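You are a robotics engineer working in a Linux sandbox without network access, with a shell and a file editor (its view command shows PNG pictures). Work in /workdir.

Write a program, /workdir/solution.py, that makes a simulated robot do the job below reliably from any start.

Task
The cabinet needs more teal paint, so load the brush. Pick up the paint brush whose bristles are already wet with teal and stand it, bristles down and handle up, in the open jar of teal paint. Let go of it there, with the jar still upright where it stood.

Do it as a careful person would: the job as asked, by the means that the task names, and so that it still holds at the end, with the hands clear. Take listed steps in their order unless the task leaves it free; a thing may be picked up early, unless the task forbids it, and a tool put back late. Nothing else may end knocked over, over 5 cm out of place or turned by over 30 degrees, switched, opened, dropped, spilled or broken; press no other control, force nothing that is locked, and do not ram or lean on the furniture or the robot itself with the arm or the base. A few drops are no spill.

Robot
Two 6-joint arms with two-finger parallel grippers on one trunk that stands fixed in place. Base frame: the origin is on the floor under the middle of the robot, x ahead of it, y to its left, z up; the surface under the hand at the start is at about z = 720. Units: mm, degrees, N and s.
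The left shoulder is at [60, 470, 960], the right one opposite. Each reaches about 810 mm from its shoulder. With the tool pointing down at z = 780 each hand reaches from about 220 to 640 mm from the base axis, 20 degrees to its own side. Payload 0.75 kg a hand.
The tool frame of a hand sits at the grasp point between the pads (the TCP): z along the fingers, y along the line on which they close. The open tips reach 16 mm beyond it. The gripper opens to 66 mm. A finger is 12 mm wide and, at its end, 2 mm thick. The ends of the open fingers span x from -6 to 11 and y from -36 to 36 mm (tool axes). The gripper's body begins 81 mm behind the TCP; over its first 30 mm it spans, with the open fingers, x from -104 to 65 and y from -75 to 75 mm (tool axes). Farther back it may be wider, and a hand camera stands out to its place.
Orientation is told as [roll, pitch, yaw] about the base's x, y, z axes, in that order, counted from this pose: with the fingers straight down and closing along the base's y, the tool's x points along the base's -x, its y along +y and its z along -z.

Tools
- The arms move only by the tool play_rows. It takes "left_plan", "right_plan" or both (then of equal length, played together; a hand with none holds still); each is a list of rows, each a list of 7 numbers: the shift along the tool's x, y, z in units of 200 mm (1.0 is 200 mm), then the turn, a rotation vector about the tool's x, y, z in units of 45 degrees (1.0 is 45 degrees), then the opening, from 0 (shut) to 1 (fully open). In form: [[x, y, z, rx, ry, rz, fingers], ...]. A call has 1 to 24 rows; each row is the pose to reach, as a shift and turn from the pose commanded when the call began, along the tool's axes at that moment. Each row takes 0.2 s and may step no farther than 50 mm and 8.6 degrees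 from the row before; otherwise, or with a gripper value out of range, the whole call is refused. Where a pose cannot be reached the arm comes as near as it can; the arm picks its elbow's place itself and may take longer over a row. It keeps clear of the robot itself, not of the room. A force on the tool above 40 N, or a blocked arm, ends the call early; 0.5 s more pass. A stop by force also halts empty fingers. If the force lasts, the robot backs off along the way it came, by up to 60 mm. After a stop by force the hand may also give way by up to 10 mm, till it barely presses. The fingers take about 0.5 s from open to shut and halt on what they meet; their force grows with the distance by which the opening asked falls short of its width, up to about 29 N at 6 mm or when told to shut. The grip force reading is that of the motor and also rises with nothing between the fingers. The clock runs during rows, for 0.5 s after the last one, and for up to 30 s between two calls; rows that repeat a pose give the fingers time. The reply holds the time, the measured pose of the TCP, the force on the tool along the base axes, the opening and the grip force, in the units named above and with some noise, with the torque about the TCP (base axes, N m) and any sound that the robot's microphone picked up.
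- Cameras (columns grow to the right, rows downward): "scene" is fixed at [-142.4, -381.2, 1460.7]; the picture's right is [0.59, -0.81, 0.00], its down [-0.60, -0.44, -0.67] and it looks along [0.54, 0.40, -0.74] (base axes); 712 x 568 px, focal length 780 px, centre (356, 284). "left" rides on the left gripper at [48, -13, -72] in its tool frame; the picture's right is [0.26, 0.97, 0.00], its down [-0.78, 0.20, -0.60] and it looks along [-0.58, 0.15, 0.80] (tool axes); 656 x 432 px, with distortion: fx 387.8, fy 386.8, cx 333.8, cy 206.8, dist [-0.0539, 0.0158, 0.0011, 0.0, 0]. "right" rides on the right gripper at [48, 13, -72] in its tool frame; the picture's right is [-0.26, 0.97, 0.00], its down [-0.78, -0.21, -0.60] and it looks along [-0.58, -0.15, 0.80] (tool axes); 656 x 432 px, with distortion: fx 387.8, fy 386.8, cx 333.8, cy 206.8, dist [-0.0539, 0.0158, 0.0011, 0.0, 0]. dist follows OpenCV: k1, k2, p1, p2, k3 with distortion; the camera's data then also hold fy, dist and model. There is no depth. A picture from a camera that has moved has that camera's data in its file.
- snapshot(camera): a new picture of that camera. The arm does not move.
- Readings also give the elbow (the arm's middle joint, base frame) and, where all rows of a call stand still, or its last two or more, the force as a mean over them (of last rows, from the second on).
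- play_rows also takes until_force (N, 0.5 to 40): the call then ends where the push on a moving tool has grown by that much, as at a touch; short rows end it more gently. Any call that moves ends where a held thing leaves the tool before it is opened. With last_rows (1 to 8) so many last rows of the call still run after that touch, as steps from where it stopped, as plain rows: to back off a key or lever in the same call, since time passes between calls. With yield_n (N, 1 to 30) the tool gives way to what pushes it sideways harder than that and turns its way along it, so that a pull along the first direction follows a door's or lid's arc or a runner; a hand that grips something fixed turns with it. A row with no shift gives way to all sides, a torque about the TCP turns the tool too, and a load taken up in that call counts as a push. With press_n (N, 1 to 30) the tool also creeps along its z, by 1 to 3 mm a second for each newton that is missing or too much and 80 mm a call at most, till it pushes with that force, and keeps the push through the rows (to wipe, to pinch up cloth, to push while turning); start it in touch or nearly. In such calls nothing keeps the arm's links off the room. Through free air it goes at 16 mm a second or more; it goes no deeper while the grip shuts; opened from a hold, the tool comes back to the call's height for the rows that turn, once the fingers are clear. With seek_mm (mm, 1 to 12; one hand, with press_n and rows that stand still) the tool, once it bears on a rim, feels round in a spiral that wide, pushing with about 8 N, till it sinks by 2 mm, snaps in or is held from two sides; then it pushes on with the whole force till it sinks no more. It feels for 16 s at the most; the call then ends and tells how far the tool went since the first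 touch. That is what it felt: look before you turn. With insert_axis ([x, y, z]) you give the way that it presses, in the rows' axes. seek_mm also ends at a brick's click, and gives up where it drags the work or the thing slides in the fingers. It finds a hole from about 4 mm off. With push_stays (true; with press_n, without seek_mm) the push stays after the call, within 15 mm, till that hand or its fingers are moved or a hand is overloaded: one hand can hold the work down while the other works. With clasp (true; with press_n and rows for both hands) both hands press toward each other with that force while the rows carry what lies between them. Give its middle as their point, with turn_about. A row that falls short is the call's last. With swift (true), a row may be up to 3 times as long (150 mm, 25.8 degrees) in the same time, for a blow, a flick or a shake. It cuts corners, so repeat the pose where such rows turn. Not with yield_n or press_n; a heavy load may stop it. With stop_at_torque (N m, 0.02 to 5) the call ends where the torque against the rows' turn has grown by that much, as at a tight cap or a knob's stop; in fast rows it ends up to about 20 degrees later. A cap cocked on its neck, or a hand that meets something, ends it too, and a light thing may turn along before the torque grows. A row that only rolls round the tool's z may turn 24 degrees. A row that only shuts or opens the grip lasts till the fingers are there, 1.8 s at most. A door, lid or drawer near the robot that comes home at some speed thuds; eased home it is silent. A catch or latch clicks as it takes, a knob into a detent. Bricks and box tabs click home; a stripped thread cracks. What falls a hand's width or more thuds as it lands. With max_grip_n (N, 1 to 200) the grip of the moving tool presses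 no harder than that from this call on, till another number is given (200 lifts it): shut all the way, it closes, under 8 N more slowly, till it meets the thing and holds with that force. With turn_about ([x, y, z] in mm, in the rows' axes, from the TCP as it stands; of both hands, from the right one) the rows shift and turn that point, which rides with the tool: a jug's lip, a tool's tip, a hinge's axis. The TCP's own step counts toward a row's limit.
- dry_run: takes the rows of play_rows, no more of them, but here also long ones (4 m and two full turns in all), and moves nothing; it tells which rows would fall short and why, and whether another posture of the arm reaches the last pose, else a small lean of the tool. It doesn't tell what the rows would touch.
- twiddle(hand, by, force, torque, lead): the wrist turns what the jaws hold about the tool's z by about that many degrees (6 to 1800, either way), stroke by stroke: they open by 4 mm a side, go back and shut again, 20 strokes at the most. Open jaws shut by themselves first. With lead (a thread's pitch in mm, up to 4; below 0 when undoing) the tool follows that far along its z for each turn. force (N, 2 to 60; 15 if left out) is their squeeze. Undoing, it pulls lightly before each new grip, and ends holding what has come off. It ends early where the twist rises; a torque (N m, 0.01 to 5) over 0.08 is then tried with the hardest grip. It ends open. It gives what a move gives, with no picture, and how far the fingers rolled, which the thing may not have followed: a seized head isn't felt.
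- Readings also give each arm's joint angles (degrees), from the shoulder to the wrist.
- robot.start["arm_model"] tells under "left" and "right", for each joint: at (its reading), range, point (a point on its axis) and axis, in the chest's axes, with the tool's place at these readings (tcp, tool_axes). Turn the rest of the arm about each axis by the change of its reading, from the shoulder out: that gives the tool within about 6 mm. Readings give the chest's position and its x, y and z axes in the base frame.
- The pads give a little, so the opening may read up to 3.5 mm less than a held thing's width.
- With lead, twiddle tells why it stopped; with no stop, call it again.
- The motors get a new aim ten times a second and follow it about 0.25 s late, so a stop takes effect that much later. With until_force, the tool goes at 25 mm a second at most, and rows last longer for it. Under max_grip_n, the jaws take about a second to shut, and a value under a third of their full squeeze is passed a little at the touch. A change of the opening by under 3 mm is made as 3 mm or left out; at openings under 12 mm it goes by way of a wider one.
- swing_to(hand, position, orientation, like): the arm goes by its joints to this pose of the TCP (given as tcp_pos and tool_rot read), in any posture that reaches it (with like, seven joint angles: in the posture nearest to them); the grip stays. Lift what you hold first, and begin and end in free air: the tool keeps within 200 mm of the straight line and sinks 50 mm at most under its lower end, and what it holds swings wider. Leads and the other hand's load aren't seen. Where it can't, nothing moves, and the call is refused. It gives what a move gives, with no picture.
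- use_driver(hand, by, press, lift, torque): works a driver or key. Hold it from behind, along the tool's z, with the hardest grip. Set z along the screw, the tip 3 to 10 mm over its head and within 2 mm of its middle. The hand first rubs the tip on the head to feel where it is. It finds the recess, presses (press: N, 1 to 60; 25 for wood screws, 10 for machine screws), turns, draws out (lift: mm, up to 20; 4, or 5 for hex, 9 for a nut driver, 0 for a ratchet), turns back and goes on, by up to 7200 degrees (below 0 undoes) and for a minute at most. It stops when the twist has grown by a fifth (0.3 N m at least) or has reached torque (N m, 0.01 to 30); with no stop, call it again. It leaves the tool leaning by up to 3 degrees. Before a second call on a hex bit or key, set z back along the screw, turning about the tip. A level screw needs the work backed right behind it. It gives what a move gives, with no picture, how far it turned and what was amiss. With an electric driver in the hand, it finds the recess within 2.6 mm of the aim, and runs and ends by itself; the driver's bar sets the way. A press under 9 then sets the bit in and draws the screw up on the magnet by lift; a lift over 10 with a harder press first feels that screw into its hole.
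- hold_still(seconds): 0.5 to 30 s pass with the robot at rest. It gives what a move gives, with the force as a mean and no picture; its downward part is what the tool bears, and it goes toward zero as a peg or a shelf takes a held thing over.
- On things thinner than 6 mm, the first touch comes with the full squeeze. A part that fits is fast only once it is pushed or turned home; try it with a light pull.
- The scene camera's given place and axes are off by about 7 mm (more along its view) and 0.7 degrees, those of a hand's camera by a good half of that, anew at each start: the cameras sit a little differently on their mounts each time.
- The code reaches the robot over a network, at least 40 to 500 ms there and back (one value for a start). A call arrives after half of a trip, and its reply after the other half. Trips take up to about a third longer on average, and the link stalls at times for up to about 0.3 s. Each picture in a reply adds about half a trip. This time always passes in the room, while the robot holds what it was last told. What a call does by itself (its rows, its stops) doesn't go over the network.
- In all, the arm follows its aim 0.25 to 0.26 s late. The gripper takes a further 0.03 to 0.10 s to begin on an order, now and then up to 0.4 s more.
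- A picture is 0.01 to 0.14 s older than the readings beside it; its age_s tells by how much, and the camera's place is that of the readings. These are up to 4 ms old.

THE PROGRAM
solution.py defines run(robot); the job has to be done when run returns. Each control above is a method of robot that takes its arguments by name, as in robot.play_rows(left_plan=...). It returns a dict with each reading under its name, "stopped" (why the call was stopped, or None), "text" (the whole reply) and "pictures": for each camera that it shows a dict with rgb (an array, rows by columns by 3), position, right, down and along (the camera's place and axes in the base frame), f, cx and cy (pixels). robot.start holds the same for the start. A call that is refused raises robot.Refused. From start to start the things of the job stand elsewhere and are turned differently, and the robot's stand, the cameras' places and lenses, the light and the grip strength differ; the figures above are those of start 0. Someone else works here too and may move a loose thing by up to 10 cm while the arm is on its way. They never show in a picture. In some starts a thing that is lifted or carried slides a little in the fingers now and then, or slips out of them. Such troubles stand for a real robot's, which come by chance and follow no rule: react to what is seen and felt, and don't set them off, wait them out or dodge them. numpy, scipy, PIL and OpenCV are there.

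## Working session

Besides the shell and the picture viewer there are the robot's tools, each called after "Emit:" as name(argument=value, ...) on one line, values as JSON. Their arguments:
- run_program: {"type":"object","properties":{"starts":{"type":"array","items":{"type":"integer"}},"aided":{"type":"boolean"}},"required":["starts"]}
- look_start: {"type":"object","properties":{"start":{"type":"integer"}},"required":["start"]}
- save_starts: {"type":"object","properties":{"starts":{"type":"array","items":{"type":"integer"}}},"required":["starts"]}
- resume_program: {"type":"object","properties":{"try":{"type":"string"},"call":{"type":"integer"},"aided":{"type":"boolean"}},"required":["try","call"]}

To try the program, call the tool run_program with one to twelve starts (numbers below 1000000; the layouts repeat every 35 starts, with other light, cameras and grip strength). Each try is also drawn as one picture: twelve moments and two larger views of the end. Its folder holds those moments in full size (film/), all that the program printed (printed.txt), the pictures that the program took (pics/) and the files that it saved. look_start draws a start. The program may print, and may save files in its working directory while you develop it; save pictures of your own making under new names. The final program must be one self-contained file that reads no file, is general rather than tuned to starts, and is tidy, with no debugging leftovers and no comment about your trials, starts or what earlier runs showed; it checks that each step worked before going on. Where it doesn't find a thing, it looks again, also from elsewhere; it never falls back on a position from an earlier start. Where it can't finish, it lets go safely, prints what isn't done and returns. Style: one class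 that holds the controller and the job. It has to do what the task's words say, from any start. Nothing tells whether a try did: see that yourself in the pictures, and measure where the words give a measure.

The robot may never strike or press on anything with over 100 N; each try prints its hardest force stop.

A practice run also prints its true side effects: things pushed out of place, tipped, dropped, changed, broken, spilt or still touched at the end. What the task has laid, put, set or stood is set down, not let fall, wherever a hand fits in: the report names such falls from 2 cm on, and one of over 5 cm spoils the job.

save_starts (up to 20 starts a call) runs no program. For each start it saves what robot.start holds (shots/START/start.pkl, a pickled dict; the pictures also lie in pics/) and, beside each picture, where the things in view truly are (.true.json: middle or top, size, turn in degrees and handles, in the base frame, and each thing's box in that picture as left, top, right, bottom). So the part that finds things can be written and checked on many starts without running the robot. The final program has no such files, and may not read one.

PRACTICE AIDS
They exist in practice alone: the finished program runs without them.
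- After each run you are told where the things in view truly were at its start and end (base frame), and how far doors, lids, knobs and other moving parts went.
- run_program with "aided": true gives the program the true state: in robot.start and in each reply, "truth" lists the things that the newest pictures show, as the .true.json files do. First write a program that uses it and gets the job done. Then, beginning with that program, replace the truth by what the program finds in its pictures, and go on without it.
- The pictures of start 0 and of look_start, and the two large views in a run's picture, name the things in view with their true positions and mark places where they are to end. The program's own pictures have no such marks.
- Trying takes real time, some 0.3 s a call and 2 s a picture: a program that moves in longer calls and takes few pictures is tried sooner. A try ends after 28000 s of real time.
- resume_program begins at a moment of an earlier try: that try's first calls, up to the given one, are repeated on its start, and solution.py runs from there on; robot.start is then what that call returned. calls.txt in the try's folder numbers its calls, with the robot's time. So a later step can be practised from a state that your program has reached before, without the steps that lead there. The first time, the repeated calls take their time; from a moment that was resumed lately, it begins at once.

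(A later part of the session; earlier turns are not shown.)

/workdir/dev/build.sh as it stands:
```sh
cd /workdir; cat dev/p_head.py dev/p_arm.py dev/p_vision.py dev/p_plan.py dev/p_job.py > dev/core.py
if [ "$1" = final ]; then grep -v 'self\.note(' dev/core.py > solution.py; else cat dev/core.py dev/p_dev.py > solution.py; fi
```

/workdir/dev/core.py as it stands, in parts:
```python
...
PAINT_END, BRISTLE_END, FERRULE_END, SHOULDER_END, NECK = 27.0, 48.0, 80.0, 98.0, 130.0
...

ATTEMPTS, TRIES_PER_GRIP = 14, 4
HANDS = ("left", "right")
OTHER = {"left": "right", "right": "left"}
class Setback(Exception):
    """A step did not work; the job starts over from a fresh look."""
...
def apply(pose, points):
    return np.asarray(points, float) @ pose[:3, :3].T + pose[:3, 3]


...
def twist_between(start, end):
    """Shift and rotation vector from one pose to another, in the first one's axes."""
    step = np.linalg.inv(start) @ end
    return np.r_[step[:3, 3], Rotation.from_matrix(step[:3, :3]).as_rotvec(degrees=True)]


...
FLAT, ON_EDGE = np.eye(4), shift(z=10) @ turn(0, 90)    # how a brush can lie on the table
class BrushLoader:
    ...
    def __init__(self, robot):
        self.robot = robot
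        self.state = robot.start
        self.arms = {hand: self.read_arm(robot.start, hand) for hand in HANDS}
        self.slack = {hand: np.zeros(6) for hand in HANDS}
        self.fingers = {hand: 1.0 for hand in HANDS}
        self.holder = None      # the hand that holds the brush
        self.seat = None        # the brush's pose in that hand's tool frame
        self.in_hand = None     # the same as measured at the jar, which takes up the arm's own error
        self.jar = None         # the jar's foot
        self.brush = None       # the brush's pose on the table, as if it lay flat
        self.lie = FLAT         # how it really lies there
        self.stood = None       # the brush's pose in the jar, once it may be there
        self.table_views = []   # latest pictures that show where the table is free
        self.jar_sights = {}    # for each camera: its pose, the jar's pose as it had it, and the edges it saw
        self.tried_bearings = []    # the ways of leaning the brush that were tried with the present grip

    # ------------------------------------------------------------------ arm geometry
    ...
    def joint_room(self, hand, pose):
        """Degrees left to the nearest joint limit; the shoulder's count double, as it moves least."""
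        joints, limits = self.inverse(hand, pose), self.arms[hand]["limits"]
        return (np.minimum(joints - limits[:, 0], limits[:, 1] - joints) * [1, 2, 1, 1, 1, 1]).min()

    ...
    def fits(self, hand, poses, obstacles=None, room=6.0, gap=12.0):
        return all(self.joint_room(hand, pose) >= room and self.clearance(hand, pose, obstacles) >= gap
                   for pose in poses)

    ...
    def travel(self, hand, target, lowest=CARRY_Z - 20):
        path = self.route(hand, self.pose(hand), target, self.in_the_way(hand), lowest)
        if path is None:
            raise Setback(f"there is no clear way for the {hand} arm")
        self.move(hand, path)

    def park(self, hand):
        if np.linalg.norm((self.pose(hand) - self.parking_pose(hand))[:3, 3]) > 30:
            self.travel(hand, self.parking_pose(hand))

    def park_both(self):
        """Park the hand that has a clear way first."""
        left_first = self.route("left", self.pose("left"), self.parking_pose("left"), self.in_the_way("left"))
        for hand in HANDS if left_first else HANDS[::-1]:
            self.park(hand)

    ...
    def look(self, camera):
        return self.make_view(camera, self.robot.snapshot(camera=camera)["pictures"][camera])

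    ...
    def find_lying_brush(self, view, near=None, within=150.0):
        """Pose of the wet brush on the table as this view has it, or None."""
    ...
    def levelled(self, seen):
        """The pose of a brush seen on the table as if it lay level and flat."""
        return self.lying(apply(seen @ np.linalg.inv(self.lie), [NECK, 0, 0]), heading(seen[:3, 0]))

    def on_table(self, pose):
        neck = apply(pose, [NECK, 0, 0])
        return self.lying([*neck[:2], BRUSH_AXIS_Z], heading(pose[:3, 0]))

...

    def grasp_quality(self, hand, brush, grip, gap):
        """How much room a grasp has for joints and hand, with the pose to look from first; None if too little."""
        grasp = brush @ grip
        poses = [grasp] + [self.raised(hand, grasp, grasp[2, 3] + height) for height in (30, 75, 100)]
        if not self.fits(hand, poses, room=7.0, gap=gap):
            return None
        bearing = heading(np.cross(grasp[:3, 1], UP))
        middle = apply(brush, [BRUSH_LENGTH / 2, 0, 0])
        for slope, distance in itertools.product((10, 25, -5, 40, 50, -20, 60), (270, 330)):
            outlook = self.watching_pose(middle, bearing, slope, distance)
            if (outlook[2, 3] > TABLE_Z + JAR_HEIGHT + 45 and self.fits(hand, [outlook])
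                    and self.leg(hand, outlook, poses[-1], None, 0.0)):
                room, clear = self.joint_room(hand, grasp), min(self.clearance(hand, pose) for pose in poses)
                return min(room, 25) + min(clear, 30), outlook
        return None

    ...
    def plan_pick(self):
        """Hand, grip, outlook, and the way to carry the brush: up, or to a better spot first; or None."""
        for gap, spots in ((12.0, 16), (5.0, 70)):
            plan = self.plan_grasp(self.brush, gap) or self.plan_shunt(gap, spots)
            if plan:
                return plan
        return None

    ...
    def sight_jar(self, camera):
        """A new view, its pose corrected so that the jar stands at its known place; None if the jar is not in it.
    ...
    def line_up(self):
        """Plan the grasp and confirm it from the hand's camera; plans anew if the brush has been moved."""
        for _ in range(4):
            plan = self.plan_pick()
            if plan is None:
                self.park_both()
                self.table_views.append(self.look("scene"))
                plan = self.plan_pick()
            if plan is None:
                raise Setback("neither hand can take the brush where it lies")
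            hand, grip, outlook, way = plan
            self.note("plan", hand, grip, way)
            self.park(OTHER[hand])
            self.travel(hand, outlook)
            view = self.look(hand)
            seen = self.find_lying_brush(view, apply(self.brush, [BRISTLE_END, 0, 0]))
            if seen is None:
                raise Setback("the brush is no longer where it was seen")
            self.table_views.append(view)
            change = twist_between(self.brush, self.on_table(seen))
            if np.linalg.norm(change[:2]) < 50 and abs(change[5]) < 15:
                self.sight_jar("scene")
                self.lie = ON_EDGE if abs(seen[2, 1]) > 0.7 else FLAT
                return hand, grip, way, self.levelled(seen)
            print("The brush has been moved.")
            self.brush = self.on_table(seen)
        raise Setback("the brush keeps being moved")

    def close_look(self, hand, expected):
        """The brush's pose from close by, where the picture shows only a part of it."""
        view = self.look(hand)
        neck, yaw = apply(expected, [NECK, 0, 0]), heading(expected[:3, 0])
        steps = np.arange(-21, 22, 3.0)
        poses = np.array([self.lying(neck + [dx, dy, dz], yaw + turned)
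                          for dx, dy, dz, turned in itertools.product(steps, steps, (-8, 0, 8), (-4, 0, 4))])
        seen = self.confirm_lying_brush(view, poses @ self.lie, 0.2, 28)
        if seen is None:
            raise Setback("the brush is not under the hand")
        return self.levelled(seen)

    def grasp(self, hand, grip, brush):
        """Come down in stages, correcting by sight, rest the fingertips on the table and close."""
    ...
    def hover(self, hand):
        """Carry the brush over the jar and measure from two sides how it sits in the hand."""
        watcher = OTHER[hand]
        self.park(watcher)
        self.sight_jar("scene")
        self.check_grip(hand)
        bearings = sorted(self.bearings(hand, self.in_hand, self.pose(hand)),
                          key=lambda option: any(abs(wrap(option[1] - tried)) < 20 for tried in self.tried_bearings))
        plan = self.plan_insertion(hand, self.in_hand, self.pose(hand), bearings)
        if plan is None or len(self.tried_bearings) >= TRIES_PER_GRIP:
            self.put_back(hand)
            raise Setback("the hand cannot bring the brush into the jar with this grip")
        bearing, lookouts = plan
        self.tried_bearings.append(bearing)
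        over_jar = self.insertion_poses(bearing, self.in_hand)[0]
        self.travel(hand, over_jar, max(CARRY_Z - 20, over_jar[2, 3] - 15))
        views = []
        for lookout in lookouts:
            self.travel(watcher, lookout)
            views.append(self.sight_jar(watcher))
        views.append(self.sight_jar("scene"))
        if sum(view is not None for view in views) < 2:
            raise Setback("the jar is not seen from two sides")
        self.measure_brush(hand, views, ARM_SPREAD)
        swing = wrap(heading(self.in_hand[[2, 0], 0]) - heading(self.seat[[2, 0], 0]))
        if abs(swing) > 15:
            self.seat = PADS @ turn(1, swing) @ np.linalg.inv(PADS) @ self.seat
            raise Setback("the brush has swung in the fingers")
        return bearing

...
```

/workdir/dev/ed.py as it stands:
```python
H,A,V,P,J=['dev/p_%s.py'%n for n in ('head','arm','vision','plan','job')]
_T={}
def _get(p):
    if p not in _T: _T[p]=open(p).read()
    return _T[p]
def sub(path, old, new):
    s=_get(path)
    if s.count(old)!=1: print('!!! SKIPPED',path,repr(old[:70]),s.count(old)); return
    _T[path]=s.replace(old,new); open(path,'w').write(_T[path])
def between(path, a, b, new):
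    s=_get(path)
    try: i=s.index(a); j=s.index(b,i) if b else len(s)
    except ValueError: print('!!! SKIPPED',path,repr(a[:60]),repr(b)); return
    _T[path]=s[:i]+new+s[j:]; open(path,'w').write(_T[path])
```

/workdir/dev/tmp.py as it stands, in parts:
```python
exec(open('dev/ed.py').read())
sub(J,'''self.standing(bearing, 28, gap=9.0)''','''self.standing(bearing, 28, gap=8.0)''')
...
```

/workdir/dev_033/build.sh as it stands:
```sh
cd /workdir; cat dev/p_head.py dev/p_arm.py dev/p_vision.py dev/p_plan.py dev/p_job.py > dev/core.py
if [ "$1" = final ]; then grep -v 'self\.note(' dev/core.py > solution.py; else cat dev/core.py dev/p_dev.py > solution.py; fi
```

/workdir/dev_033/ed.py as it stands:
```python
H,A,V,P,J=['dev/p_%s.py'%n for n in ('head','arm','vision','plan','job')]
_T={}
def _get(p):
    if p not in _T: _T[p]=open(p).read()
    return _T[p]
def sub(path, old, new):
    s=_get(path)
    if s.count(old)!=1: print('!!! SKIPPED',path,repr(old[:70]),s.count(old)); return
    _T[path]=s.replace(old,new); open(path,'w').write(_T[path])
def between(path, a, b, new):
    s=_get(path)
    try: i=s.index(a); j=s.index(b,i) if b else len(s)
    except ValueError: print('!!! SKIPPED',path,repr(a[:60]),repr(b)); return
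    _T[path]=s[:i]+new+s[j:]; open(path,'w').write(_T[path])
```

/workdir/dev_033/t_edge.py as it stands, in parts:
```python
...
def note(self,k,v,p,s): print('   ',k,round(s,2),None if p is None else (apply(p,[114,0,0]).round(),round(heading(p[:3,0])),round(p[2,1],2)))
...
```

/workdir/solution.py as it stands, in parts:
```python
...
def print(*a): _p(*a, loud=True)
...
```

```bash
cd /workdir && cat > /tmp/e.py <<'E'
exec(open('dev/ed.py').read())
sub(H if 'tried_bearings = []    #' in open(H).read() else A,
 "        self.tried_bearings = []    # the ways of leaning the brush that were tried with the present grip\n",
 "        self.tried_grasps = []      # hand and tool pose of each grasp that was set out for\n"
 "        self.tried_bearings = []    # the ways of leaning the brush that were tried with the present grip\n")
sub(P, '''    def grasp_quality(self, hand, brush, grip, gap):
''', '''    def times_tried(self, hand, grasp):
        """How often this hand has set out for much the same grasp."""
        twists = [twist_between(tried, grasp) for side, tried in self.tried_grasps if side == hand]
        return sum(np.linalg.norm(twist[:3]) < 30 and np.linalg.norm(twist[3:]) < 12 for twist in twists)

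    def grasp_quality(self, hand, brush, grip, gap):
''')
sub(P, "        if not self.fits(hand, poses, room=7.0, gap=gap):\n            return None\n",
       "        if self.times_tried(hand, grasp) >= TRIES_PER_GRASP or not self.fits(hand, poses, room=7.0, gap=gap):\n            return None\n")
sub(H, "ATTEMPTS, TRIES_PER_GRIP = 14, 4", "ATTEMPTS, TRIES_PER_GRASP, BEARINGS_PER_GRIP = 14, 2, 4")
sub(J, ">= TRIES_PER_GRIP", ">= BEARINGS_PER_GRIP")
between(J, '        """Plan the grasp and confirm it', "    def close_look(", '''        """Plan the grasp and confirm it from the hand's camera; plans anew if the brush lies elsewhere."""
        for _ in range(4):
            plan = self.plan_pick()
            if plan is None:
                self.park_both()
                self.table_views.append(self.look("scene"))
                self.tried_grasps = []
                plan = self.plan_pick()
            if plan is None:
                raise Setback("neither hand can take the brush where it lies")
            hand, grip, outlook, way = plan
            self.note("plan", hand, grip, way)
            self.tried_grasps.append((hand, self.brush @ grip))
            self.park(OTHER[hand])
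            self.travel(hand, outlook)
            view = self.look(hand)
            seen = self.find_lying_brush(view, apply(self.brush, [BRISTLE_END, 0, 0]))
            if seen is None:
                raise Setback("the brush is no longer where it was seen")
            self.table_views.append(view)
            change = twist_between(self.brush, self.on_table(seen))
            if (np.linalg.norm(change[:2]) < 50 and abs(change[5]) < 15
                    and self.joint_room(hand, self.on_table(seen) @ grip) > 1):
                self.sight_jar("scene")
                self.lie = ON_EDGE if abs(seen[2, 1]) > 0.7 else FLAT
                return hand, grip, way, self.levelled(seen)
            print("The brush does not lie where the grasp was planned.")
            self.brush = self.on_table(seen)
        raise Setback("no planned grasp suits the brush as the hands see it")

''')
E
python3 /tmp/e.py && sh dev/build.sh && grep -n "TRIES_PER\|BEARINGS_PER\|tried_grasps" solution.py && awk 'length > 120' dev/core.py
```

```text
62:ATTEMPTS, TRIES_PER_GRASP, BEARINGS_PER_GRIP = 14, 2, 4
137:        self.tried_grasps = []      # hand and tool pose of each grasp that was set out for
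752:        twists = [twist_between(tried, grasp) for side, tried in self.tried_grasps if side == hand]
759:        if self.times_tried(hand, grasp) >= TRIES_PER_GRASP or not self.fits(hand, poses, room=7.0, gap=gap):
1006:                self.tried_grasps = []
1012:            self.tried_grasps.append((hand, self.brush @ grip))
1200:        if plan is None or len(self.tried_bearings) >= BEARINGS_PER_GRIP:
        self.note("seat", view, tool @ seats[scores.argmax()], (scores[as_before].max(initial=0), scores.max(), self.opening(hand)))
        self.note("joint", [view for view, _ in seeds], pose, (agreeing, twist_between(expected @ centre, pose @ centre)))
```

Emit:
resume_program(try="036_start2259", call=17)

```text
start 2259: the program ran to its end; ended at 176 s after 89 calls; force stops 0; side effects: none; picture: runs/039_start2259/film.png
truly, at the start (base frame, mm): wet paint brush middle [278.0, -16.0, 727.0], turned -136.0 degrees; teal paint jar middle [296.0, -251.0, 764.0], turned -140.0 degrees; black rag middle [470.0, -457.0, 734.0], its own corners [[495.0, -451.0, 721.0], [501.0, -396.0, 721.0], [393.0, -424.0, 721.0], [474.0, -555.0, 721.0]], 42% lying open; teal paint jar lid middle [475.0, -235.0, 727.0], turned -90.0 degrees; pink rag middle [555.0, -498.0, 734.0], its own corners [[552.0, -524.0, 721.0], [498.0, -535.0, 721.0], [516.0, -424.0, 721.0], [654.0, -493.0, 721.0]], 42% lying open; coral paint jar middle [459.0, -639.0, 754.0], turned -50.0 degrees; used stir stick middle [440.0, 270.0, 722.0], turned -85.0 degrees; white paint tray middle [581.0, -607.0, 730.0], turned -81.0 degrees; mirror door middle [779.0, -398.0, 971.0], turned to 0.0 degrees (shut 0.0, open 120.0)
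truly, at the end (base frame, mm): wet paint brush middle [282.0, -223.0, 837.0], turned -63.0 degrees; teal paint jar middle [296.0, -251.0, 764.0], turned -140.0 degrees; black rag middle [470.0, -457.0, 734.0], its own corners [[495.0, -451.0, 721.0], [501.0, -396.0, 721.0], [393.0, -424.0, 721.0], [474.0, -555.0, 721.0]], 42% lying open; coral paint jar middle [459.0, -639.0, 754.0], turned -50.0 degrees; teal paint jar lid middle [475.0, -235.0, 727.0], turned -90.0 degrees; pink rag middle [555.0, -498.0, 734.0], its own corners [[552.0, -524.0, 721.0], [498.0, -535.0, 721.0], [516.0, -424.0, 721.0], [654.0, -493.0, 721.0]], 42% lying open
truly, parts that move: mirror door turns from 0 (shut) to 120 (open) degrees: 0 at the start, 0 to 0 on the way, 0 at the end; water mister trigger turns from 0 (shut) to 20 (open) degrees: -0 at the start, -0 to -0 on the way, -0 at the end
The brush does not lie where the grasp was planned.
Moving the brush to where it can be taken by its neck.
Done: the brush stands in the jar.
```

```bash
cd /workdir && cut -c1-200 runs/039_start2259/log.txt | head -90
```

```text
    jar scene#0 0.99 
    jarfit scene#0 82.00 [ 287.5 -258.4  720.5]
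    brush scene#0 0.99 
    brushfit scene#0 102.00 [366.5 -15.  726.9]
33.5 PLAN right station 135 tilt 10 roll 0 side 0 to [345. -47. 985.] jar [ 287.5 -258.4  720. ] neck [366.5 -15.  727. ] yaw 54
  40.1 mv r n19 to [336. -56. 907.] err [0.1 0.4 0.4] 0.6d F [-18.7, -27.5, -4.1] op 65.9  
    brush right#1 0.93 
    brushfit right#1 89.00 [397.  -12.7 724. ]
The brush does not lie where the grasp was planned.
40.1 PLAN right station 132 tilt -0 roll 0 side 0 to [397. -10. 736.] jar [ 287.5 -258.4  720. ] neck [397.  -12.7 727. ] yaw 52
  45.8 mv r n11 to [337. -89. 892.] err [ 1.4 -2.6  0.2] 0.5d F [1.6, 4.3, 5.6] op 65.9  
    brush right#2 0.94 
    brushfit right#2 104.00 [395.7 -11.6 724.5]
    jar scene#3 0.99 
    jarfit scene#3 82.00 [ 289.8 -259.   723.7]
  49.3 mv r n6 to [397. -10. 811.] err [-2.5 -0.8 -1.8] 0.5d F [-14.7, -21.3, 2.1] op 65.9  
    brush right#4 0.29 [392.7  -2.6 716.5]
    brushfit right#4 55.00 [385.3  -9.  728.3]
  51.2 mv r n2 to [387.  -7. 767.] err [ 0.8  0.4 -0.3] 0.5d F [4.4, 4.2, 5.0] op 65.9  
    brush right#5 0.34 [388.3  -3.  720.3]
    brushfit right#5 55.00 [382.   -7.8 726.6]
51.2 GRASP neck [382.   -7.8 726.6] yaw 53.0
  53.4 mv r n1 to [383.  -6. 752.] err [-1.3 -0.5 -2.5] 0.3d F [-0.1, -0.5, 4.9] op 44.9  
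  54.5 mv r n1 to [383.  -6. 752.] err [-0.5 -1.  -2.8] 0.4d F [-3.2, -6.4, -1.4] op 44.9  
  55.6 mv r n1 to [383.  -6. 752.] err [-1.1 -0.2 -1.8] 0.3d F [-4.6, -7.2, -6.7] op 44.9  
  56.6 mv r n1 to [383.  -6. 745.] err [-0.1  1.8  3.8] 0.3d F [-2.7, -5.2, 5.3] op 44.9  
  57.7 mv r n1 to [383.  -6. 745.] err [0.7 1.1 1. ] 0.4d F [-1.1, 0.0, 4.4] op 44.9  
  58.8 mv r n1 to [383.  -6. 741.] err [-0.9 -0.8 -2.9] 0.4d F [-12.5, -19.2, 4.7] op 44.9  
  59.8 mv r n1 to [383.  -6. 735.] err [-0.1  1.4  2.4] 0.3d F [-14.3, -19.8, 5.8] op 44.9  
  60.9 mv r n1 to [383.  -6. 735.] err [1.2 1.1 0.6] 0.3d F [-7.0, -9.0, 4.7] op 44.9  
  61.9 mv r n1 to [383.  -6. 732.] err [1.3 1.1 2.9] 0.3d F [-1.5, -0.2, 8.9] op 44.9  
  63.0 mv r n1 to [383.  -6. 732.] err [1.3 1.2 2.9] 0.3d F [4.7, 5.4, 10.5] op 44.9  
  64.1 mv r n0 to [383.  -6. 736.] err [ 1.4  1.3 -0.4] 0.4d F [-15.7, -22.3, 5.3] op 45.1  
65.9 SHUT opening 15.4 want 15.4 grip 33.0 tcp [385.1  -4.6 735.1] F [-1.4, -1.9, 6.8]
  68.6 mv r n9 to [397. -10. 766.] err [ 1.9 -1.  -2.4] 0.6d F [-3.1, -3.2, -8.5] op 15.3  
Moving the brush to where it can be taken by its neck.
  69.8 mv r n1 to [397. -10. 751.] err [-0.5 -0.7 -0.4] 0.4d F [1.7, 0.8, 2.9] op 15.3  
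  70.9 mv r n1 to [397. -10. 746.] err [0.2 1.6 5.2] 0.4d F [-16.7, -22.7, 4.1] op 15.3  
  71.9 mv r n1 to [397. -10. 747.] err [0.9 2.1 1.9] 0.2d F [-13.8, -20.3, 4.0] op 15.3  
  73.0 mv r n1 to [397. -10. 744.] err [-1.9  0.1 -0.1] 0.4d F [5.7, 6.5, 5.2] op 15.3  
  74.1 mv r n1 to [397. -10. 741.] err [-1.3 -0.1  0. ] 0.3d F [3.0, 6.7, 6.3] op 15.3  
  75.2 mv r n1 to [397. -10. 738.] err [0.8 1.6 2.6] 0.4d F [-17.6, -21.9, 9.2] op 15.3  
  76.2 mv r n1 to [397. -10. 738.] err [1.  1.8 2.2] 0.7d F [2.7, 5.0, 10.6] op 15.3  
  77.4 mv r n1 to [397. -10. 737.] err [ 0.3 -0.2  3. ] 0.1d F [-12.9, -17.6, 10.1] op 15.3  
  78.4 mv r n0 to [397. -10. 736.] err [-1.3 -2.5  4.2] 1.2d F [-16.4, -22.3, 6.6] op 15.3  
  84.0 mv r n9 to [383. -30. 945.] err [ 1.   0.2 -0.7] 0.4d F [14.2, 20.9, 0.7] op 44.2  
85.7 PLAN right station 130 tilt 10 roll 8 side 1 to [372. -49. 985.] jar [ 287.5 -258.4  720. ] neck [397.  -12.7 727. ] yaw 87
  95.9 mv r n40 to [398.   7. 907.] err [ 0.  -0.2  0.3] 0.4d F [3.4, 3.0, 6.2] op 65.9  
    brush right#6 0.95 
    brushfit right#6 108.00 [397.  -20.9 718.4]
    jarrefit scene#7 82.00 [ 289.8 -259.   723.7]
  99.5 mv r n7 to [395. -21. 814.] err [-0.1 -1.7  0.2] 0.3d F [-15.8, -25.8, 1.3] op 65.9  
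    brush right#8 0.85 
    brushfit right#8 52.00 [400.5 -15.6 723.7]
  101.4 mv r n2 to [399. -16. 766.] err [-0.4  0.6  0.2] 0.2d F [-14.4, -23.5, 4.3] op 65.9  
    brush right#9 0.92 
    brushfit right#9 57.00 [397.1 -14.3 723.2]
101.4 GRASP neck [397.1 -14.3 723.2] yaw 86.3
  103.2 mv r n1 to [395. -14. 751.] err [-0.6  1.7 -0.9] 0.3d F [3.1, 5.0, 3.7] op 44.9  
  104.3 mv r n1 to [395. -14. 746.] err [-2.3 -0.8 -3.3] 0.4d F [7.2, 12.4, 2.1] op 44.9  
  105.4 mv r n1 to [395. -14. 739.] err [1.2 1.2 3.9] 0.4d F [-16.1, -23.9, 6.2] op 44.9  
  106.4 mv r n1 to [395. -14. 740.] err [1.2 0.7 0.6] 0.3d F [3.0, 6.5, 4.3] op 44.9  
  107.5 mv r n1 to [395. -14. 738.] err [ 0.3 -0.2  0.9] 0.2d F [-13.0, -21.8, 7.2] op 44.9  
  108.6 mv r n1 to [395. -14. 736.] err [ 0.6 -0.1  3. ] 0.3d F [-10.3, -16.7, 10.3] op 45.2  
  109.6 mv r n1 to [395. -14. 736.] err [0.8 0.1 2.9] 0.4d F [10.1, 15.3, 14.0] op 45.4  
  110.8 mv r n0 to [395. -14. 735.] err [0.6 0.  3.6] 0.4d F [1.7, 1.4, 5.8] op 45.2  
112.7 SHUT opening 15.5 want 15.3 grip 32.1 tcp [395.4 -14.  739.1] F [-10.3, -16.4, 5.1]
  116.5 mv r n15 to [372. -49. 985.] err [1.4 1.9 0.5] 0.2d F [0.2, -1.1, -8.8] op 15.3  
    jarrefit scene#10 82.00 [ 289.7 -259.   723.7]
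116.5 SEAT slight 0.75 best 0.75 change 15.3 centre [370.3 -64.8 973. ] axis [ 4. 99. 14.]
  123.8 mv r n23 to [ 289. -265.  975.] err [ 0.5 -2.3  6. ] 1.4d F [13.1, 0.6, -5.6] op 15.3  
  129.3 mv l n23 to [154. -99. 986.] err [-2.6  1.4 -3.6] 1.1d F [-0.2, 20.9, -6.2] op 65.9  
    jar left#12 0.55 
    jarfit left#12 50.00 [ 324.6 -274.7  702.7]
  133.5 mv l n12 to [371. -28. 955.] err [ 1.8 -0.2 -0.1] 0.4d F [1.6, -1.3, 4.8] op 65.9  
    jar left#13 0.83 
    jarfit left#13 78.00 [ 316.2 -264.1  720.7]
    jarrefit scene#14 80.00 [ 289.8 -258.9  723.7]
133.5 JOINT ['left', 'left', 'scene'] agree 80 change [ 7.5 -3.7  0.1 -4.2 -0.7 -0.9]
    held left#12 0.79 
    heldfit left#12 66.00 [ 258.7 -225.3 1012.2]
    held left#13 0.87 
    heldfit left#13 75.00 [ 288.5 -259.6  994.5]
    held scene#14 0.81 
    heldfit scene#14 83.00 [ 281.4 -261.7  984.4]
133.5 JOINT ['left', 'left', 'scene'] agree 180 change [11.8  0.9  8.9 -5.  -8.5  4.1]
133.5 JOINT ['left', 'left', 'scene'] agree 177 change [11.8  0.9  8.9 -5.  -8.5  4.1]
  137.6 mv r n3 to [ 286. -259.  950.] err [-0.4  0.6 -1.5] 0.4d F [-12.4, -3.7, 2.6] op 15.3  
    jarrefit left#15 71.00 [ 316.3 -263.3  720.8]
    jarrefit scene#16 74.00 [ 289.8 -258.9  723.7]
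```

View /workdir/runs/039_start2259/film.png

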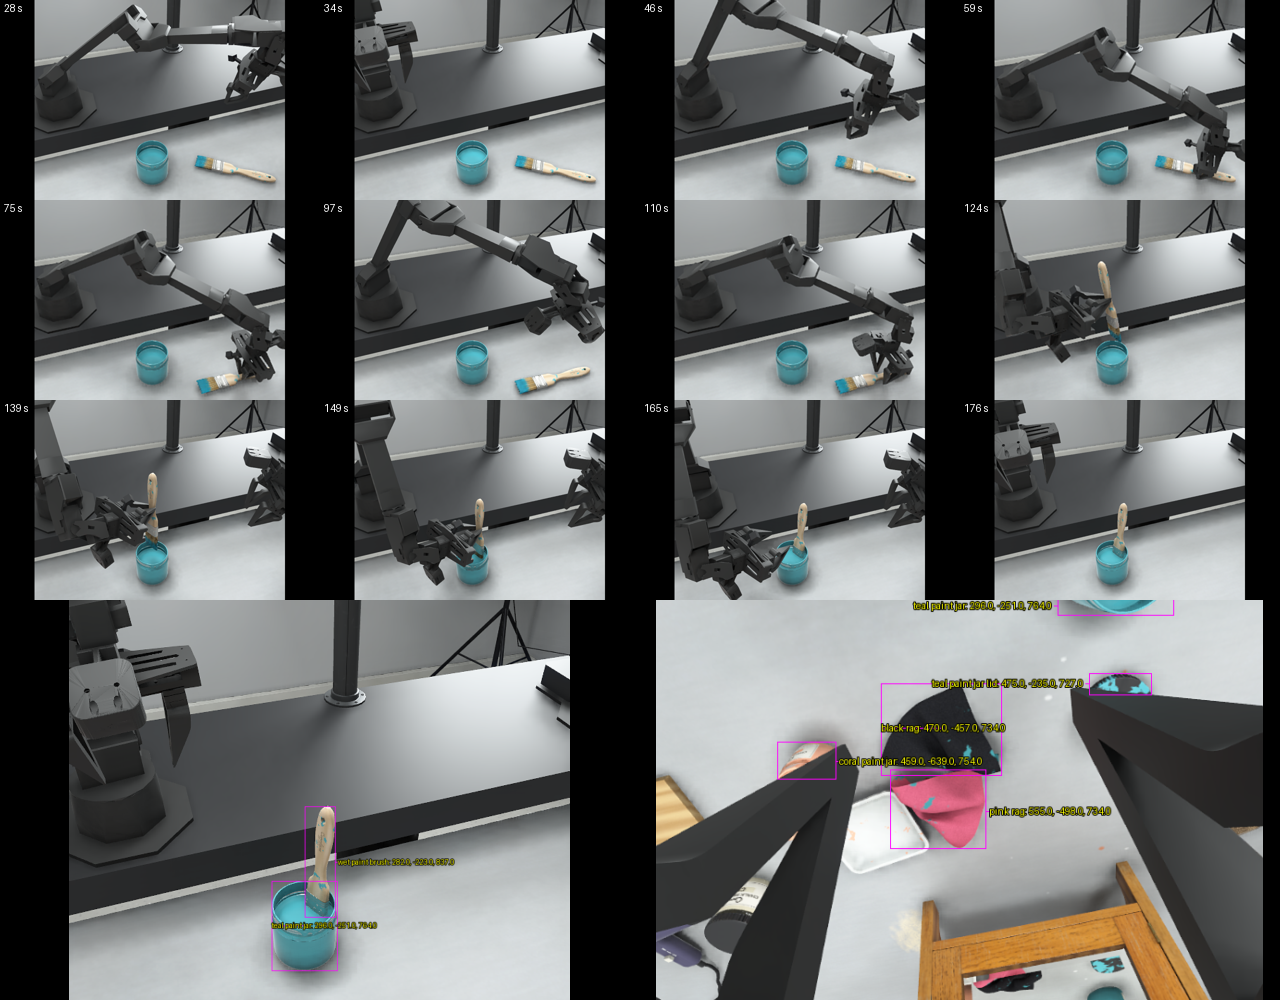

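```bash
cd /workdir && sh dev/build.sh final && python3 dev/lint.py; awk 'length > 120' solution.py; md5sum solution.py; cp solution.py final_b.py; python3 -c "print([(s,s%35) for s in range(3034,3034+36*24,36)])"
```

```text
unused def __init__
undefined set()
undefined self. set()
4f4889256cea1c0d467a3f878ba659ab  solution.py
[(3034, 24), (3070, 25), (3106, 26), (3142, 27), (3178, 28), (3214, 29), (3250, 30), (3286, 31), (3322, 32), (3358, 33), (3394, 34), (3430, 0), (3466, 1), (3502, 2), (3538, 3), (3574, 4), (3610, 5), (3646, 6), (3682, 7), (3718, 8), (3754, 9), (3790, 10), (3826, 11), (3862, 12)]
```

Emit:
run_program(starts=[3034,3070,3106,3142,3178,3214,3250,3286,3322,3358,3394,3430])

```text
start 3034: the program ran to its end; ended at 87 s after 59 calls; force stops 0; side effects: none; picture: runs/040_start3034/film.png
truly, at the start (base frame, mm): wet paint brush middle [359.0, 158.0, 727.0], turned 144.0 degrees; teal paint jar middle [265.0, -43.0, 764.0], turned 74.0 degrees; used stir stick middle [440.0, 408.0, 722.0], turned -85.0 degrees; teal paint jar lid middle [475.0, -97.0, 727.0], turned -90.0 degrees; water mister trigger middle [690.0, 369.0, 900.0], turned to -0.0 degrees (shut 0.0, open 20.0); sanding block middle [550.0, 438.0, 735.0], turned -75.0 degrees; narrow paint brush middle [642.0, 210.0, 725.0], turned -94.0 degrees
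truly, at the end (base frame, mm): wet paint brush middle [240.0, -64.0, 837.0], turned 41.0 degrees; teal paint jar middle [265.0, -44.0, 764.0], turned 74.0 degrees; used stir stick middle [440.0, 408.0, 722.0], turned -85.0 degrees; black rag middle [470.0, -457.0, 734.0], its own corners [[495.0, -451.0, 721.0], [501.0, -396.0, 721.0], [393.0, -424.0, 721.0], [474.0, -555.0, 721.0]], 42% lying open; sanding block middle [550.0, 438.0, 735.0], turned -75.0 degrees; coral paint jar middle [459.0, -639.0, 754.0], turned -50.0 degrees; pink rag middle [555.0, -498.0, 734.0], its own corners [[552.0, -524.0, 721.0], [498.0, -535.0, 721.0], [516.0, -424.0, 721.0], [654.0, -493.0, 721.0]], 42% lying open
truly, parts that move: water mister trigger turns from 0 (shut) to 20 (open) degrees: -0 at the start, -0 to -0 on the way, -0 at the end
Done: the brush stands in the jar.

start 3070: the program ran to its end; ended at 153 s after 79 calls; force stops 0; side effects: none; picture: runs/040_start3070/film.png
truly, at the start (base frame, mm): wet paint brush middle [384.0, 63.0, 727.0], turned 37.0 degrees; teal paint jar middle [343.0, -134.0, 764.0], turned -91.0 degrees; teal paint jar lid middle [527.0, -125.0, 727.0], turned -90.0 degrees
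truly, at the end (base frame, mm): wet paint brush middle [327.0, -100.0, 818.0], turned -62.0 degrees; teal paint jar middle [344.0, -132.0, 764.0], turned -91.0 degrees; black rag middle [470.0, -407.0, 734.0], its own corners [[495.0, -401.0, 721.0], [501.0, -346.0, 721.0], [393.0, -374.0, 721.0], [474.0, -505.0, 721.0]], 42% lying open; coral paint jar middle [459.0, -589.0, 754.0], turned -50.0 degrees; used stir stick middle [492.0, 380.0, 722.0], turned -85.0 degrees; water mister trigger middle [690.0, 419.0, 900.0], turned to -0.0 degrees (shut 0.0, open 20.0); pink rag middle [555.0, -448.0, 734.0], its own corners [[552.0, -474.0, 721.0], [498.0, -485.0, 721.0], [516.0, -374.0, 721.0], [654.0, -443.0, 721.0]], 42% lying open
truly, parts that move: mirror door turns from 0 (shut) to 120 (open) degrees: 0 at the start, 0 to 0 on the way, 0 at the end; water mister trigger turns from 0 (shut) to 20 (open) degrees: -0 at the start, -0 to -0 on the way, -0 at the end
Setback: the brush is not under the hand.
Done: the brush stands in the jar.

start 3106: the program ran to its end; ended at 121 s after 74 calls; force stops 0; side effects: none; picture: runs/040_start3106/film.png
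truly, at the start (base frame, mm): wet paint brush middle [248.0, 177.0, 727.0], turned -66.0 degrees; teal paint jar middle [307.0, -43.0, 764.0], turned -135.0 degrees; teal paint jar lid middle [475.0, -70.0, 727.0], turned -90.0 degrees; used stir stick middle [440.0, 435.0, 722.0], turned -85.0 degrees; water mister trigger middle [690.0, 419.0, 900.0], turned to -0.0 degrees (shut 0.0, open 20.0); narrow paint brush middle [642.0, 237.0, 725.0], turned -94.0 degrees; sanding block middle [550.0, 465.0, 735.0], turned -75.0 degrees
truly, at the end (base frame, mm): wet paint brush middle [290.0, -69.0, 838.0], turned 56.0 degrees; teal paint jar middle [307.0, -44.0, 764.0], turned -135.0 degrees; black rag middle [470.0, -407.0, 734.0], its own corners [[495.0, -401.0, 721.0], [501.0, -346.0, 721.0], [393.0, -374.0, 721.0], [474.0, -505.0, 721.0]], 42% lying open; used stir stick middle [440.0, 435.0, 722.0], turned -85.0 degrees; coral paint jar middle [459.0, -589.0, 754.0], turned -50.0 degrees; pink rag middle [555.0, -448.0, 734.0], its own corners [[552.0, -474.0, 721.0], [498.0, -485.0, 721.0], [516.0, -374.0, 721.0], [654.0, -443.0, 721.0]], 42% lying open
truly, parts that move: water mister trigger turns from 0 (shut) to 20 (open) degrees: -0 at the start, -0 to -0 on the way, -0 at the end
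Setback: the brush is not under the hand.
Done: the brush stands in the jar.

start 3142: the program ran to its end; ended at 75 s after 60 calls; force stops 0; side effects: none; picture: runs/040_start3142/film.png
truly, at the start (base frame, mm): wet paint brush middle [364.0, 120.0, 727.0], turned -106.0 degrees; teal paint jar middle [350.0, -126.0, 764.0], turned -138.0 degrees; teal paint jar lid middle [575.0, -155.0, 727.0], turned -90.0 degrees; used stir stick middle [540.0, 350.0, 722.0], turned -85.0 degrees
truly, at the end (base frame, mm): wet paint brush middle [375.0, -144.0, 838.0], turned 145.0 degrees; teal paint jar middle [351.0, -127.0, 764.0], turned -138.0 degrees; used stir stick middle [540.0, 350.0, 722.0], turned -85.0 degrees; black rag middle [570.0, -407.0, 734.0], its own corners [[595.0, -401.0, 721.0], [601.0, -346.0, 721.0], [493.0, -374.0, 721.0], [574.0, -505.0, 721.0]], 42% lying open; coral paint jar middle [559.0, -589.0, 754.0], turned -50.0 degrees
truly, parts that move: mirror door turns from 0 (shut) to 120 (open) degrees: 0 at the start, 0 to 0 on the way, 0 at the end
Done: the brush stands in the jar.

start 3178: the program ran to its end; ended at 93 s after 77 calls; force stops 0; side effects: none; picture: runs/040_start3178/film.png
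truly, at the start (base frame, mm): wet paint brush middle [412.0, 121.0, 727.0], turned -140.0 degrees; teal paint jar middle [461.0, -87.0, 764.0], turned -140.0 degrees
truly, at the end (base frame, mm): wet paint brush middle [489.0, -95.0, 838.0], turned 164.0 degrees; teal paint jar middle [461.0, -87.0, 764.0], turned -140.0 degrees
truly, parts that move: mirror door turns from 0 (shut) to 120 (open) degrees: 0 at the start, 0 to 0 on the way, 0 at the end
Setback: the brush is not under the hand.
Done: the brush stands in the jar.

start 3214: the program ran to its end; ended at 78 s after 62 calls; force stops 0; side effects: none; picture: runs/040_start3214/film.png
truly, at the start (base frame, mm): wet paint brush middle [310.0, 10.0, 727.0], turned -83.0 degrees; teal paint jar middle [343.0, -214.0, 764.0], turned -158.0 degrees; black rag middle [520.0, -407.0, 734.0], its own corners [[545.0, -401.0, 721.0], [551.0, -346.0, 721.0], [443.0, -374.0, 721.0], [524.0, -505.0, 721.0]], 42% lying open; pink rag middle [605.0, -448.0, 734.0], its own corners [[602.0, -474.0, 721.0], [548.0, -485.0, 721.0], [566.0, -374.0, 721.0], [704.0, -443.0, 721.0]], 42% lying open; teal paint jar lid middle [525.0, -217.0, 727.0], turned -90.0 degrees; coral paint jar middle [509.0, -589.0, 754.0], turned -50.0 degrees; mirror door middle [829.0, -348.0, 971.0], turned to 0.0 degrees (shut 0.0, open 120.0); used stir stick middle [490.0, 288.0, 722.0], turned -85.0 degrees; white paint tray middle [631.0, -557.0, 730.0], turned -81.0 degrees; narrow paint brush middle [692.0, 90.0, 725.0], turned -94.0 degrees
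truly, at the end (base frame, mm): wet paint brush middle [373.0, -239.0, 822.0], turned 141.0 degrees; teal paint jar middle [343.0, -214.0, 764.0], turned -158.0 degrees; black rag middle [520.0, -407.0, 734.0], its own corners [[545.0, -401.0, 721.0], [551.0, -346.0, 721.0], [443.0, -374.0, 721.0], [524.0, -505.0, 721.0]], 42% lying open; coral paint jar middle [509.0, -589.0, 754.0], turned -50.0 degrees; used stir stick middle [490.0, 288.0, 722.0], turned -85.0 degrees
truly, parts that move: mirror door turns from 0 (shut) to 120 (open) degrees: 0 at the start, 0 to 0 on the way, 0 at the end
Done: the brush stands in the jar.

start 3250: the program ran to its end; ended at 95 s after 73 calls; force stops 0; side effects: none; picture: runs/040_start3250/film.png
truly, at the start (base frame, mm): wet paint brush middle [462.0, 234.0, 727.0], turned 168.0 degrees; teal paint jar middle [366.0, -25.0, 764.0], turned 171.0 degrees; teal paint jar lid middle [532.0, -125.0, 727.0], turned -90.0 degrees; used stir stick middle [497.0, 380.0, 722.0], turned -85.0 degrees; water mister trigger middle [690.0, 419.0, 900.0], turned to -0.0 degrees (shut 0.0, open 20.0); sanding block middle [607.0, 410.0, 735.0], turned -75.0 degrees; water mister middle [690.0, 450.0, 832.0], turned 90.0 degrees
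truly, at the end (base frame, mm): wet paint brush middle [396.0, -23.0, 838.0], turned -176.0 degrees; teal paint jar middle [366.0, -25.0, 764.0], turned 171.0 degrees; black rag middle [470.0, -407.0, 734.0], its own corners [[495.0, -401.0, 721.0], [501.0, -346.0, 721.0], [393.0, -374.0, 721.0], [474.0, -505.0, 721.0]], 42% lying open; coral paint jar middle [459.0, -589.0, 754.0], turned -50.0 degrees; used stir stick middle [497.0, 380.0, 722.0], turned -85.0 degrees; pink rag middle [555.0, -448.0, 734.0], its own corners [[552.0, -474.0, 721.0], [498.0, -485.0, 721.0], [516.0, -374.0, 721.0], [654.0, -443.0, 721.0]], 42% lying open
truly, parts that move: water mister trigger turns from 0 (shut) to 20 (open) degrees: -0 at the start, -0 to -0 on the way, -0 at the end; mirror door turns from 0 (shut) to 120 (open) degrees: 0 at the start, 0 to 0 on the way, 0 at the end
Setback: the brush is not under the hand.
Done: the brush stands in the jar.

start 3286: the program ran to its end; ended at 114 s after 67 calls; force stops 0; side effects: none; picture: runs/040_start3286/film.png
truly, at the start (base frame, mm): wet paint brush middle [296.0, 144.0, 727.0], turned 72.0 degrees; teal paint jar middle [274.0, -202.0, 764.0], turned -14.0 degrees; teal paint jar lid middle [475.0, -134.0, 727.0], turned -90.0 degrees; black rag middle [470.0, -357.0, 734.0], its own corners [[495.0, -351.0, 721.0], [501.0, -296.0, 721.0], [393.0, -324.0, 721.0], [474.0, -455.0, 721.0]], 42% lying open; used stir stick middle [440.0, 371.0, 722.0], turned -85.0 degrees; narrow paint brush middle [642.0, 173.0, 725.0], turned -94.0 degrees
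truly, at the end (base frame, mm): wet paint brush middle [265.0, -231.0, 838.0], turned 73.0 degrees; teal paint jar middle [274.0, -202.0, 764.0], turned -14.0 degrees; used stir stick middle [440.0, 371.0, 722.0], turned -85.0 degrees; coral paint jar middle [459.0, -539.0, 754.0], turned -50.0 degrees; black rag middle [470.0, -357.0, 734.0], its own corners [[495.0, -351.0, 721.0], [501.0, -296.0, 721.0], [393.0, -324.0, 721.0], [474.0, -455.0, 721.0]], 42% lying open; sanding block middle [550.0, 401.0, 735.0], turned -75.0 degrees; pink rag middle [555.0, -398.0, 734.0], its own corners [[552.0, -424.0, 721.0], [498.0, -435.0, 721.0], [516.0, -324.0, 721.0], [654.0, -393.0, 721.0]], 42% lying open
truly, parts that move: mirror door turns from 0 (shut) to 120 (open) degrees: 0 at the start, 0 to 0 on the way, 0 at the end
Setback: the brush is not under the hand.
Done: the brush stands in the jar.

start 3322: the program ran to its end; ended at 92 s after 69 calls; force stops 0; side effects: none; picture: runs/040_start3322/film.png
truly, at the start (base frame, mm): wet paint brush middle [311.0, 222.0, 727.0], turned 136.0 degrees; teal paint jar middle [386.0, 31.0, 764.0], turned -35.0 degrees; teal paint jar lid middle [533.0, 139.0, 727.0], turned -45.0 degrees; black rag middle [655.0, 9.0, 734.0], its own corners [[669.0, 31.0, 721.0], [634.0, 75.0, 721.0], [578.0, -22.0, 721.0], [728.0, -57.0, 721.0]], 42% lying open; narrow paint brush middle [434.0, 474.0, 725.0], turned -49.0 degrees
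truly, at the end (base frame, mm): wet paint brush middle [356.0, 9.0, 819.0], turned 34.0 degrees; teal paint jar middle [386.0, 30.0, 764.0], turned -35.0 degrees; water mister trigger middle [227.0, 749.0, 900.0], turned to -0.0 degrees (shut 0.0, open 20.0); narrow paint brush middle [434.0, 474.0, 725.0], turned -49.0 degrees; sanding block middle [208.0, 570.0, 735.0], turned -30.0 degrees; used stir stick middle [151.0, 471.0, 722.0], turned -40.0 degrees; wide paint brush middle [483.0, 522.0, 728.0], turned -37.0 degrees
truly, parts that move: water mister trigger turns from 0 (shut) to 20 (open) degrees: -0 at the start, -0 to -0 on the way, -0 at the end
Done: the brush stands in the jar.

start 3358: the program ran to its end; ended at 132 s after 90 calls; force stops 0; side effects: none; picture: runs/040_start3358/film.png
truly, at the start (base frame, mm): wet paint brush middle [250.0, 183.0, 727.0], turned -10.0 degrees; teal paint jar middle [366.0, -79.0, 764.0], turned 91.0 degrees; teal paint jar lid middle [475.0, -38.0, 727.0], turned -90.0 degrees; black rag middle [470.0, -407.0, 734.0], its own corners [[495.0, -401.0, 721.0], [501.0, -346.0, 721.0], [393.0, -374.0, 721.0], [474.0, -505.0, 721.0]], 42% lying open
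truly, at the end (base frame, mm): wet paint brush middle [367.0, -108.0, 838.0], turned 90.0 degrees; teal paint jar middle [366.0, -79.0, 764.0], turned 91.0 degrees; black rag middle [470.0, -407.0, 734.0], its own corners [[495.0, -401.0, 721.0], [501.0, -346.0, 721.0], [393.0, -374.0, 721.0], [474.0, -505.0, 721.0]], 42% lying open; used stir stick middle [440.0, 467.0, 722.0], turned -85.0 degrees; coral paint jar middle [459.0, -589.0, 754.0], turned -50.0 degrees; pink rag middle [556.0, -448.0, 734.0], its own corners [[552.0, -473.0, 721.0], [498.0, -485.0, 721.0], [516.0, -374.0, 721.0], [654.0, -443.0, 721.0]], 42% lying open; sanding block middle [550.0, 497.0, 735.0], turned -75.0 degrees
truly, parts that move: mirror door turns from 0 (shut) to 120 (open) degrees: 0 at the start, 0 to 0 on the way, 0 at the end; water mister trigger turns from 0 (shut) to 20 (open) degrees: -0 at the start, -0 to -0 on the way, -0 at the end
Moving the brush to where it can be taken by its neck.
Done: the brush stands in the jar.

start 3394: the program ran to its end; ended at 93 s after 72 calls; force stops 0; side effects: none; picture: runs/040_start3394/film.png
truly, at the start (base frame, mm): wet paint brush middle [373.0, 105.0, 727.0], turned -156.0 degrees; teal paint jar middle [349.0, -96.0, 764.0], turned -77.0 degrees; teal paint jar lid middle [520.0, -125.0, 727.0], turned -90.0 degrees
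truly, at the end (base frame, mm): wet paint brush middle [386.0, -108.0, 822.0], turned 162.0 degrees; teal paint jar middle [349.0, -96.0, 764.0], turned -77.0 degrees; black rag middle [470.0, -407.0, 734.0], its own corners [[495.0, -401.0, 721.0], [501.0, -346.0, 721.0], [393.0, -374.0, 721.0], [474.0, -505.0, 721.0]], 42% lying open; coral paint jar middle [459.0, -589.0, 754.0], turned -50.0 degrees; used stir stick middle [485.0, 380.0, 722.0], turned -85.0 degrees; pink rag middle [555.0, -448.0, 734.0], its own corners [[552.0, -474.0, 721.0], [498.0, -485.0, 721.0], [516.0, -374.0, 721.0], [654.0, -443.0, 721.0]], 42% lying open
truly, parts that move: mirror door turns from 0 (shut) to 120 (open) degrees: 0 at the start, 0 to 0 on the way, 0 at the end; water mister trigger turns from 0 (shut) to 20 (open) degrees: -0 at the start, -0 to -0 on the way, -0 at the end
Setback: the brush is not under the hand.
Done: the brush stands in the jar.

start 3430: the program ran to its end; ended at 129 s after 73 calls; force stops 0; side effects: none; picture: runs/040_start3430/film.png
truly, at the start (base frame, mm): wet paint brush middle [369.0, -6.0, 727.0], turned 30.0 degrees; teal paint jar middle [306.0, -229.0, 764.0], turned 160.0 degrees; used stir stick middle [440.0, 193.0, 722.0], turned -85.0 degrees; sanding block middle [550.0, 223.0, 735.0], turned -75.0 degrees; narrow paint brush middle [642.0, -5.0, 725.0], turned -94.0 degrees; teal paint jar lid middle [475.0, -312.0, 727.0], turned -90.0 degrees; black rag middle [470.0, -457.0, 734.0], its own corners [[495.0, -451.0, 721.0], [501.0, -396.0, 721.0], [393.0, -424.0, 721.0], [474.0, -555.0, 721.0]], 42% lying open; wide paint brush middle [711.0, -5.0, 728.0], turned -82.0 degrees
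truly, at the end (base frame, mm): wet paint brush middle [280.0, -194.0, 824.0], turned -52.0 degrees; teal paint jar middle [306.0, -226.0, 764.0], turned 160.0 degrees; black rag middle [470.0, -457.0, 734.0], its own corners [[495.0, -451.0, 721.0], [501.0, -396.0, 721.0], [393.0, -424.0, 721.0], [474.0, -555.0, 721.0]], 42% lying open; teal paint jar lid middle [475.0, -312.0, 727.0], turned -90.0 degrees; coral paint jar middle [459.0, -639.0, 754.0], turned -50.0 degrees; pink rag middle [555.0, -498.0, 734.0], its own corners [[552.0, -524.0, 721.0], [498.0, -535.0, 721.0], [516.0, -424.0, 721.0], [654.0, -493.0, 721.0]], 42% lying open
Setback: the brush is not under the hand.
Done: the brush stands in the jar.
```

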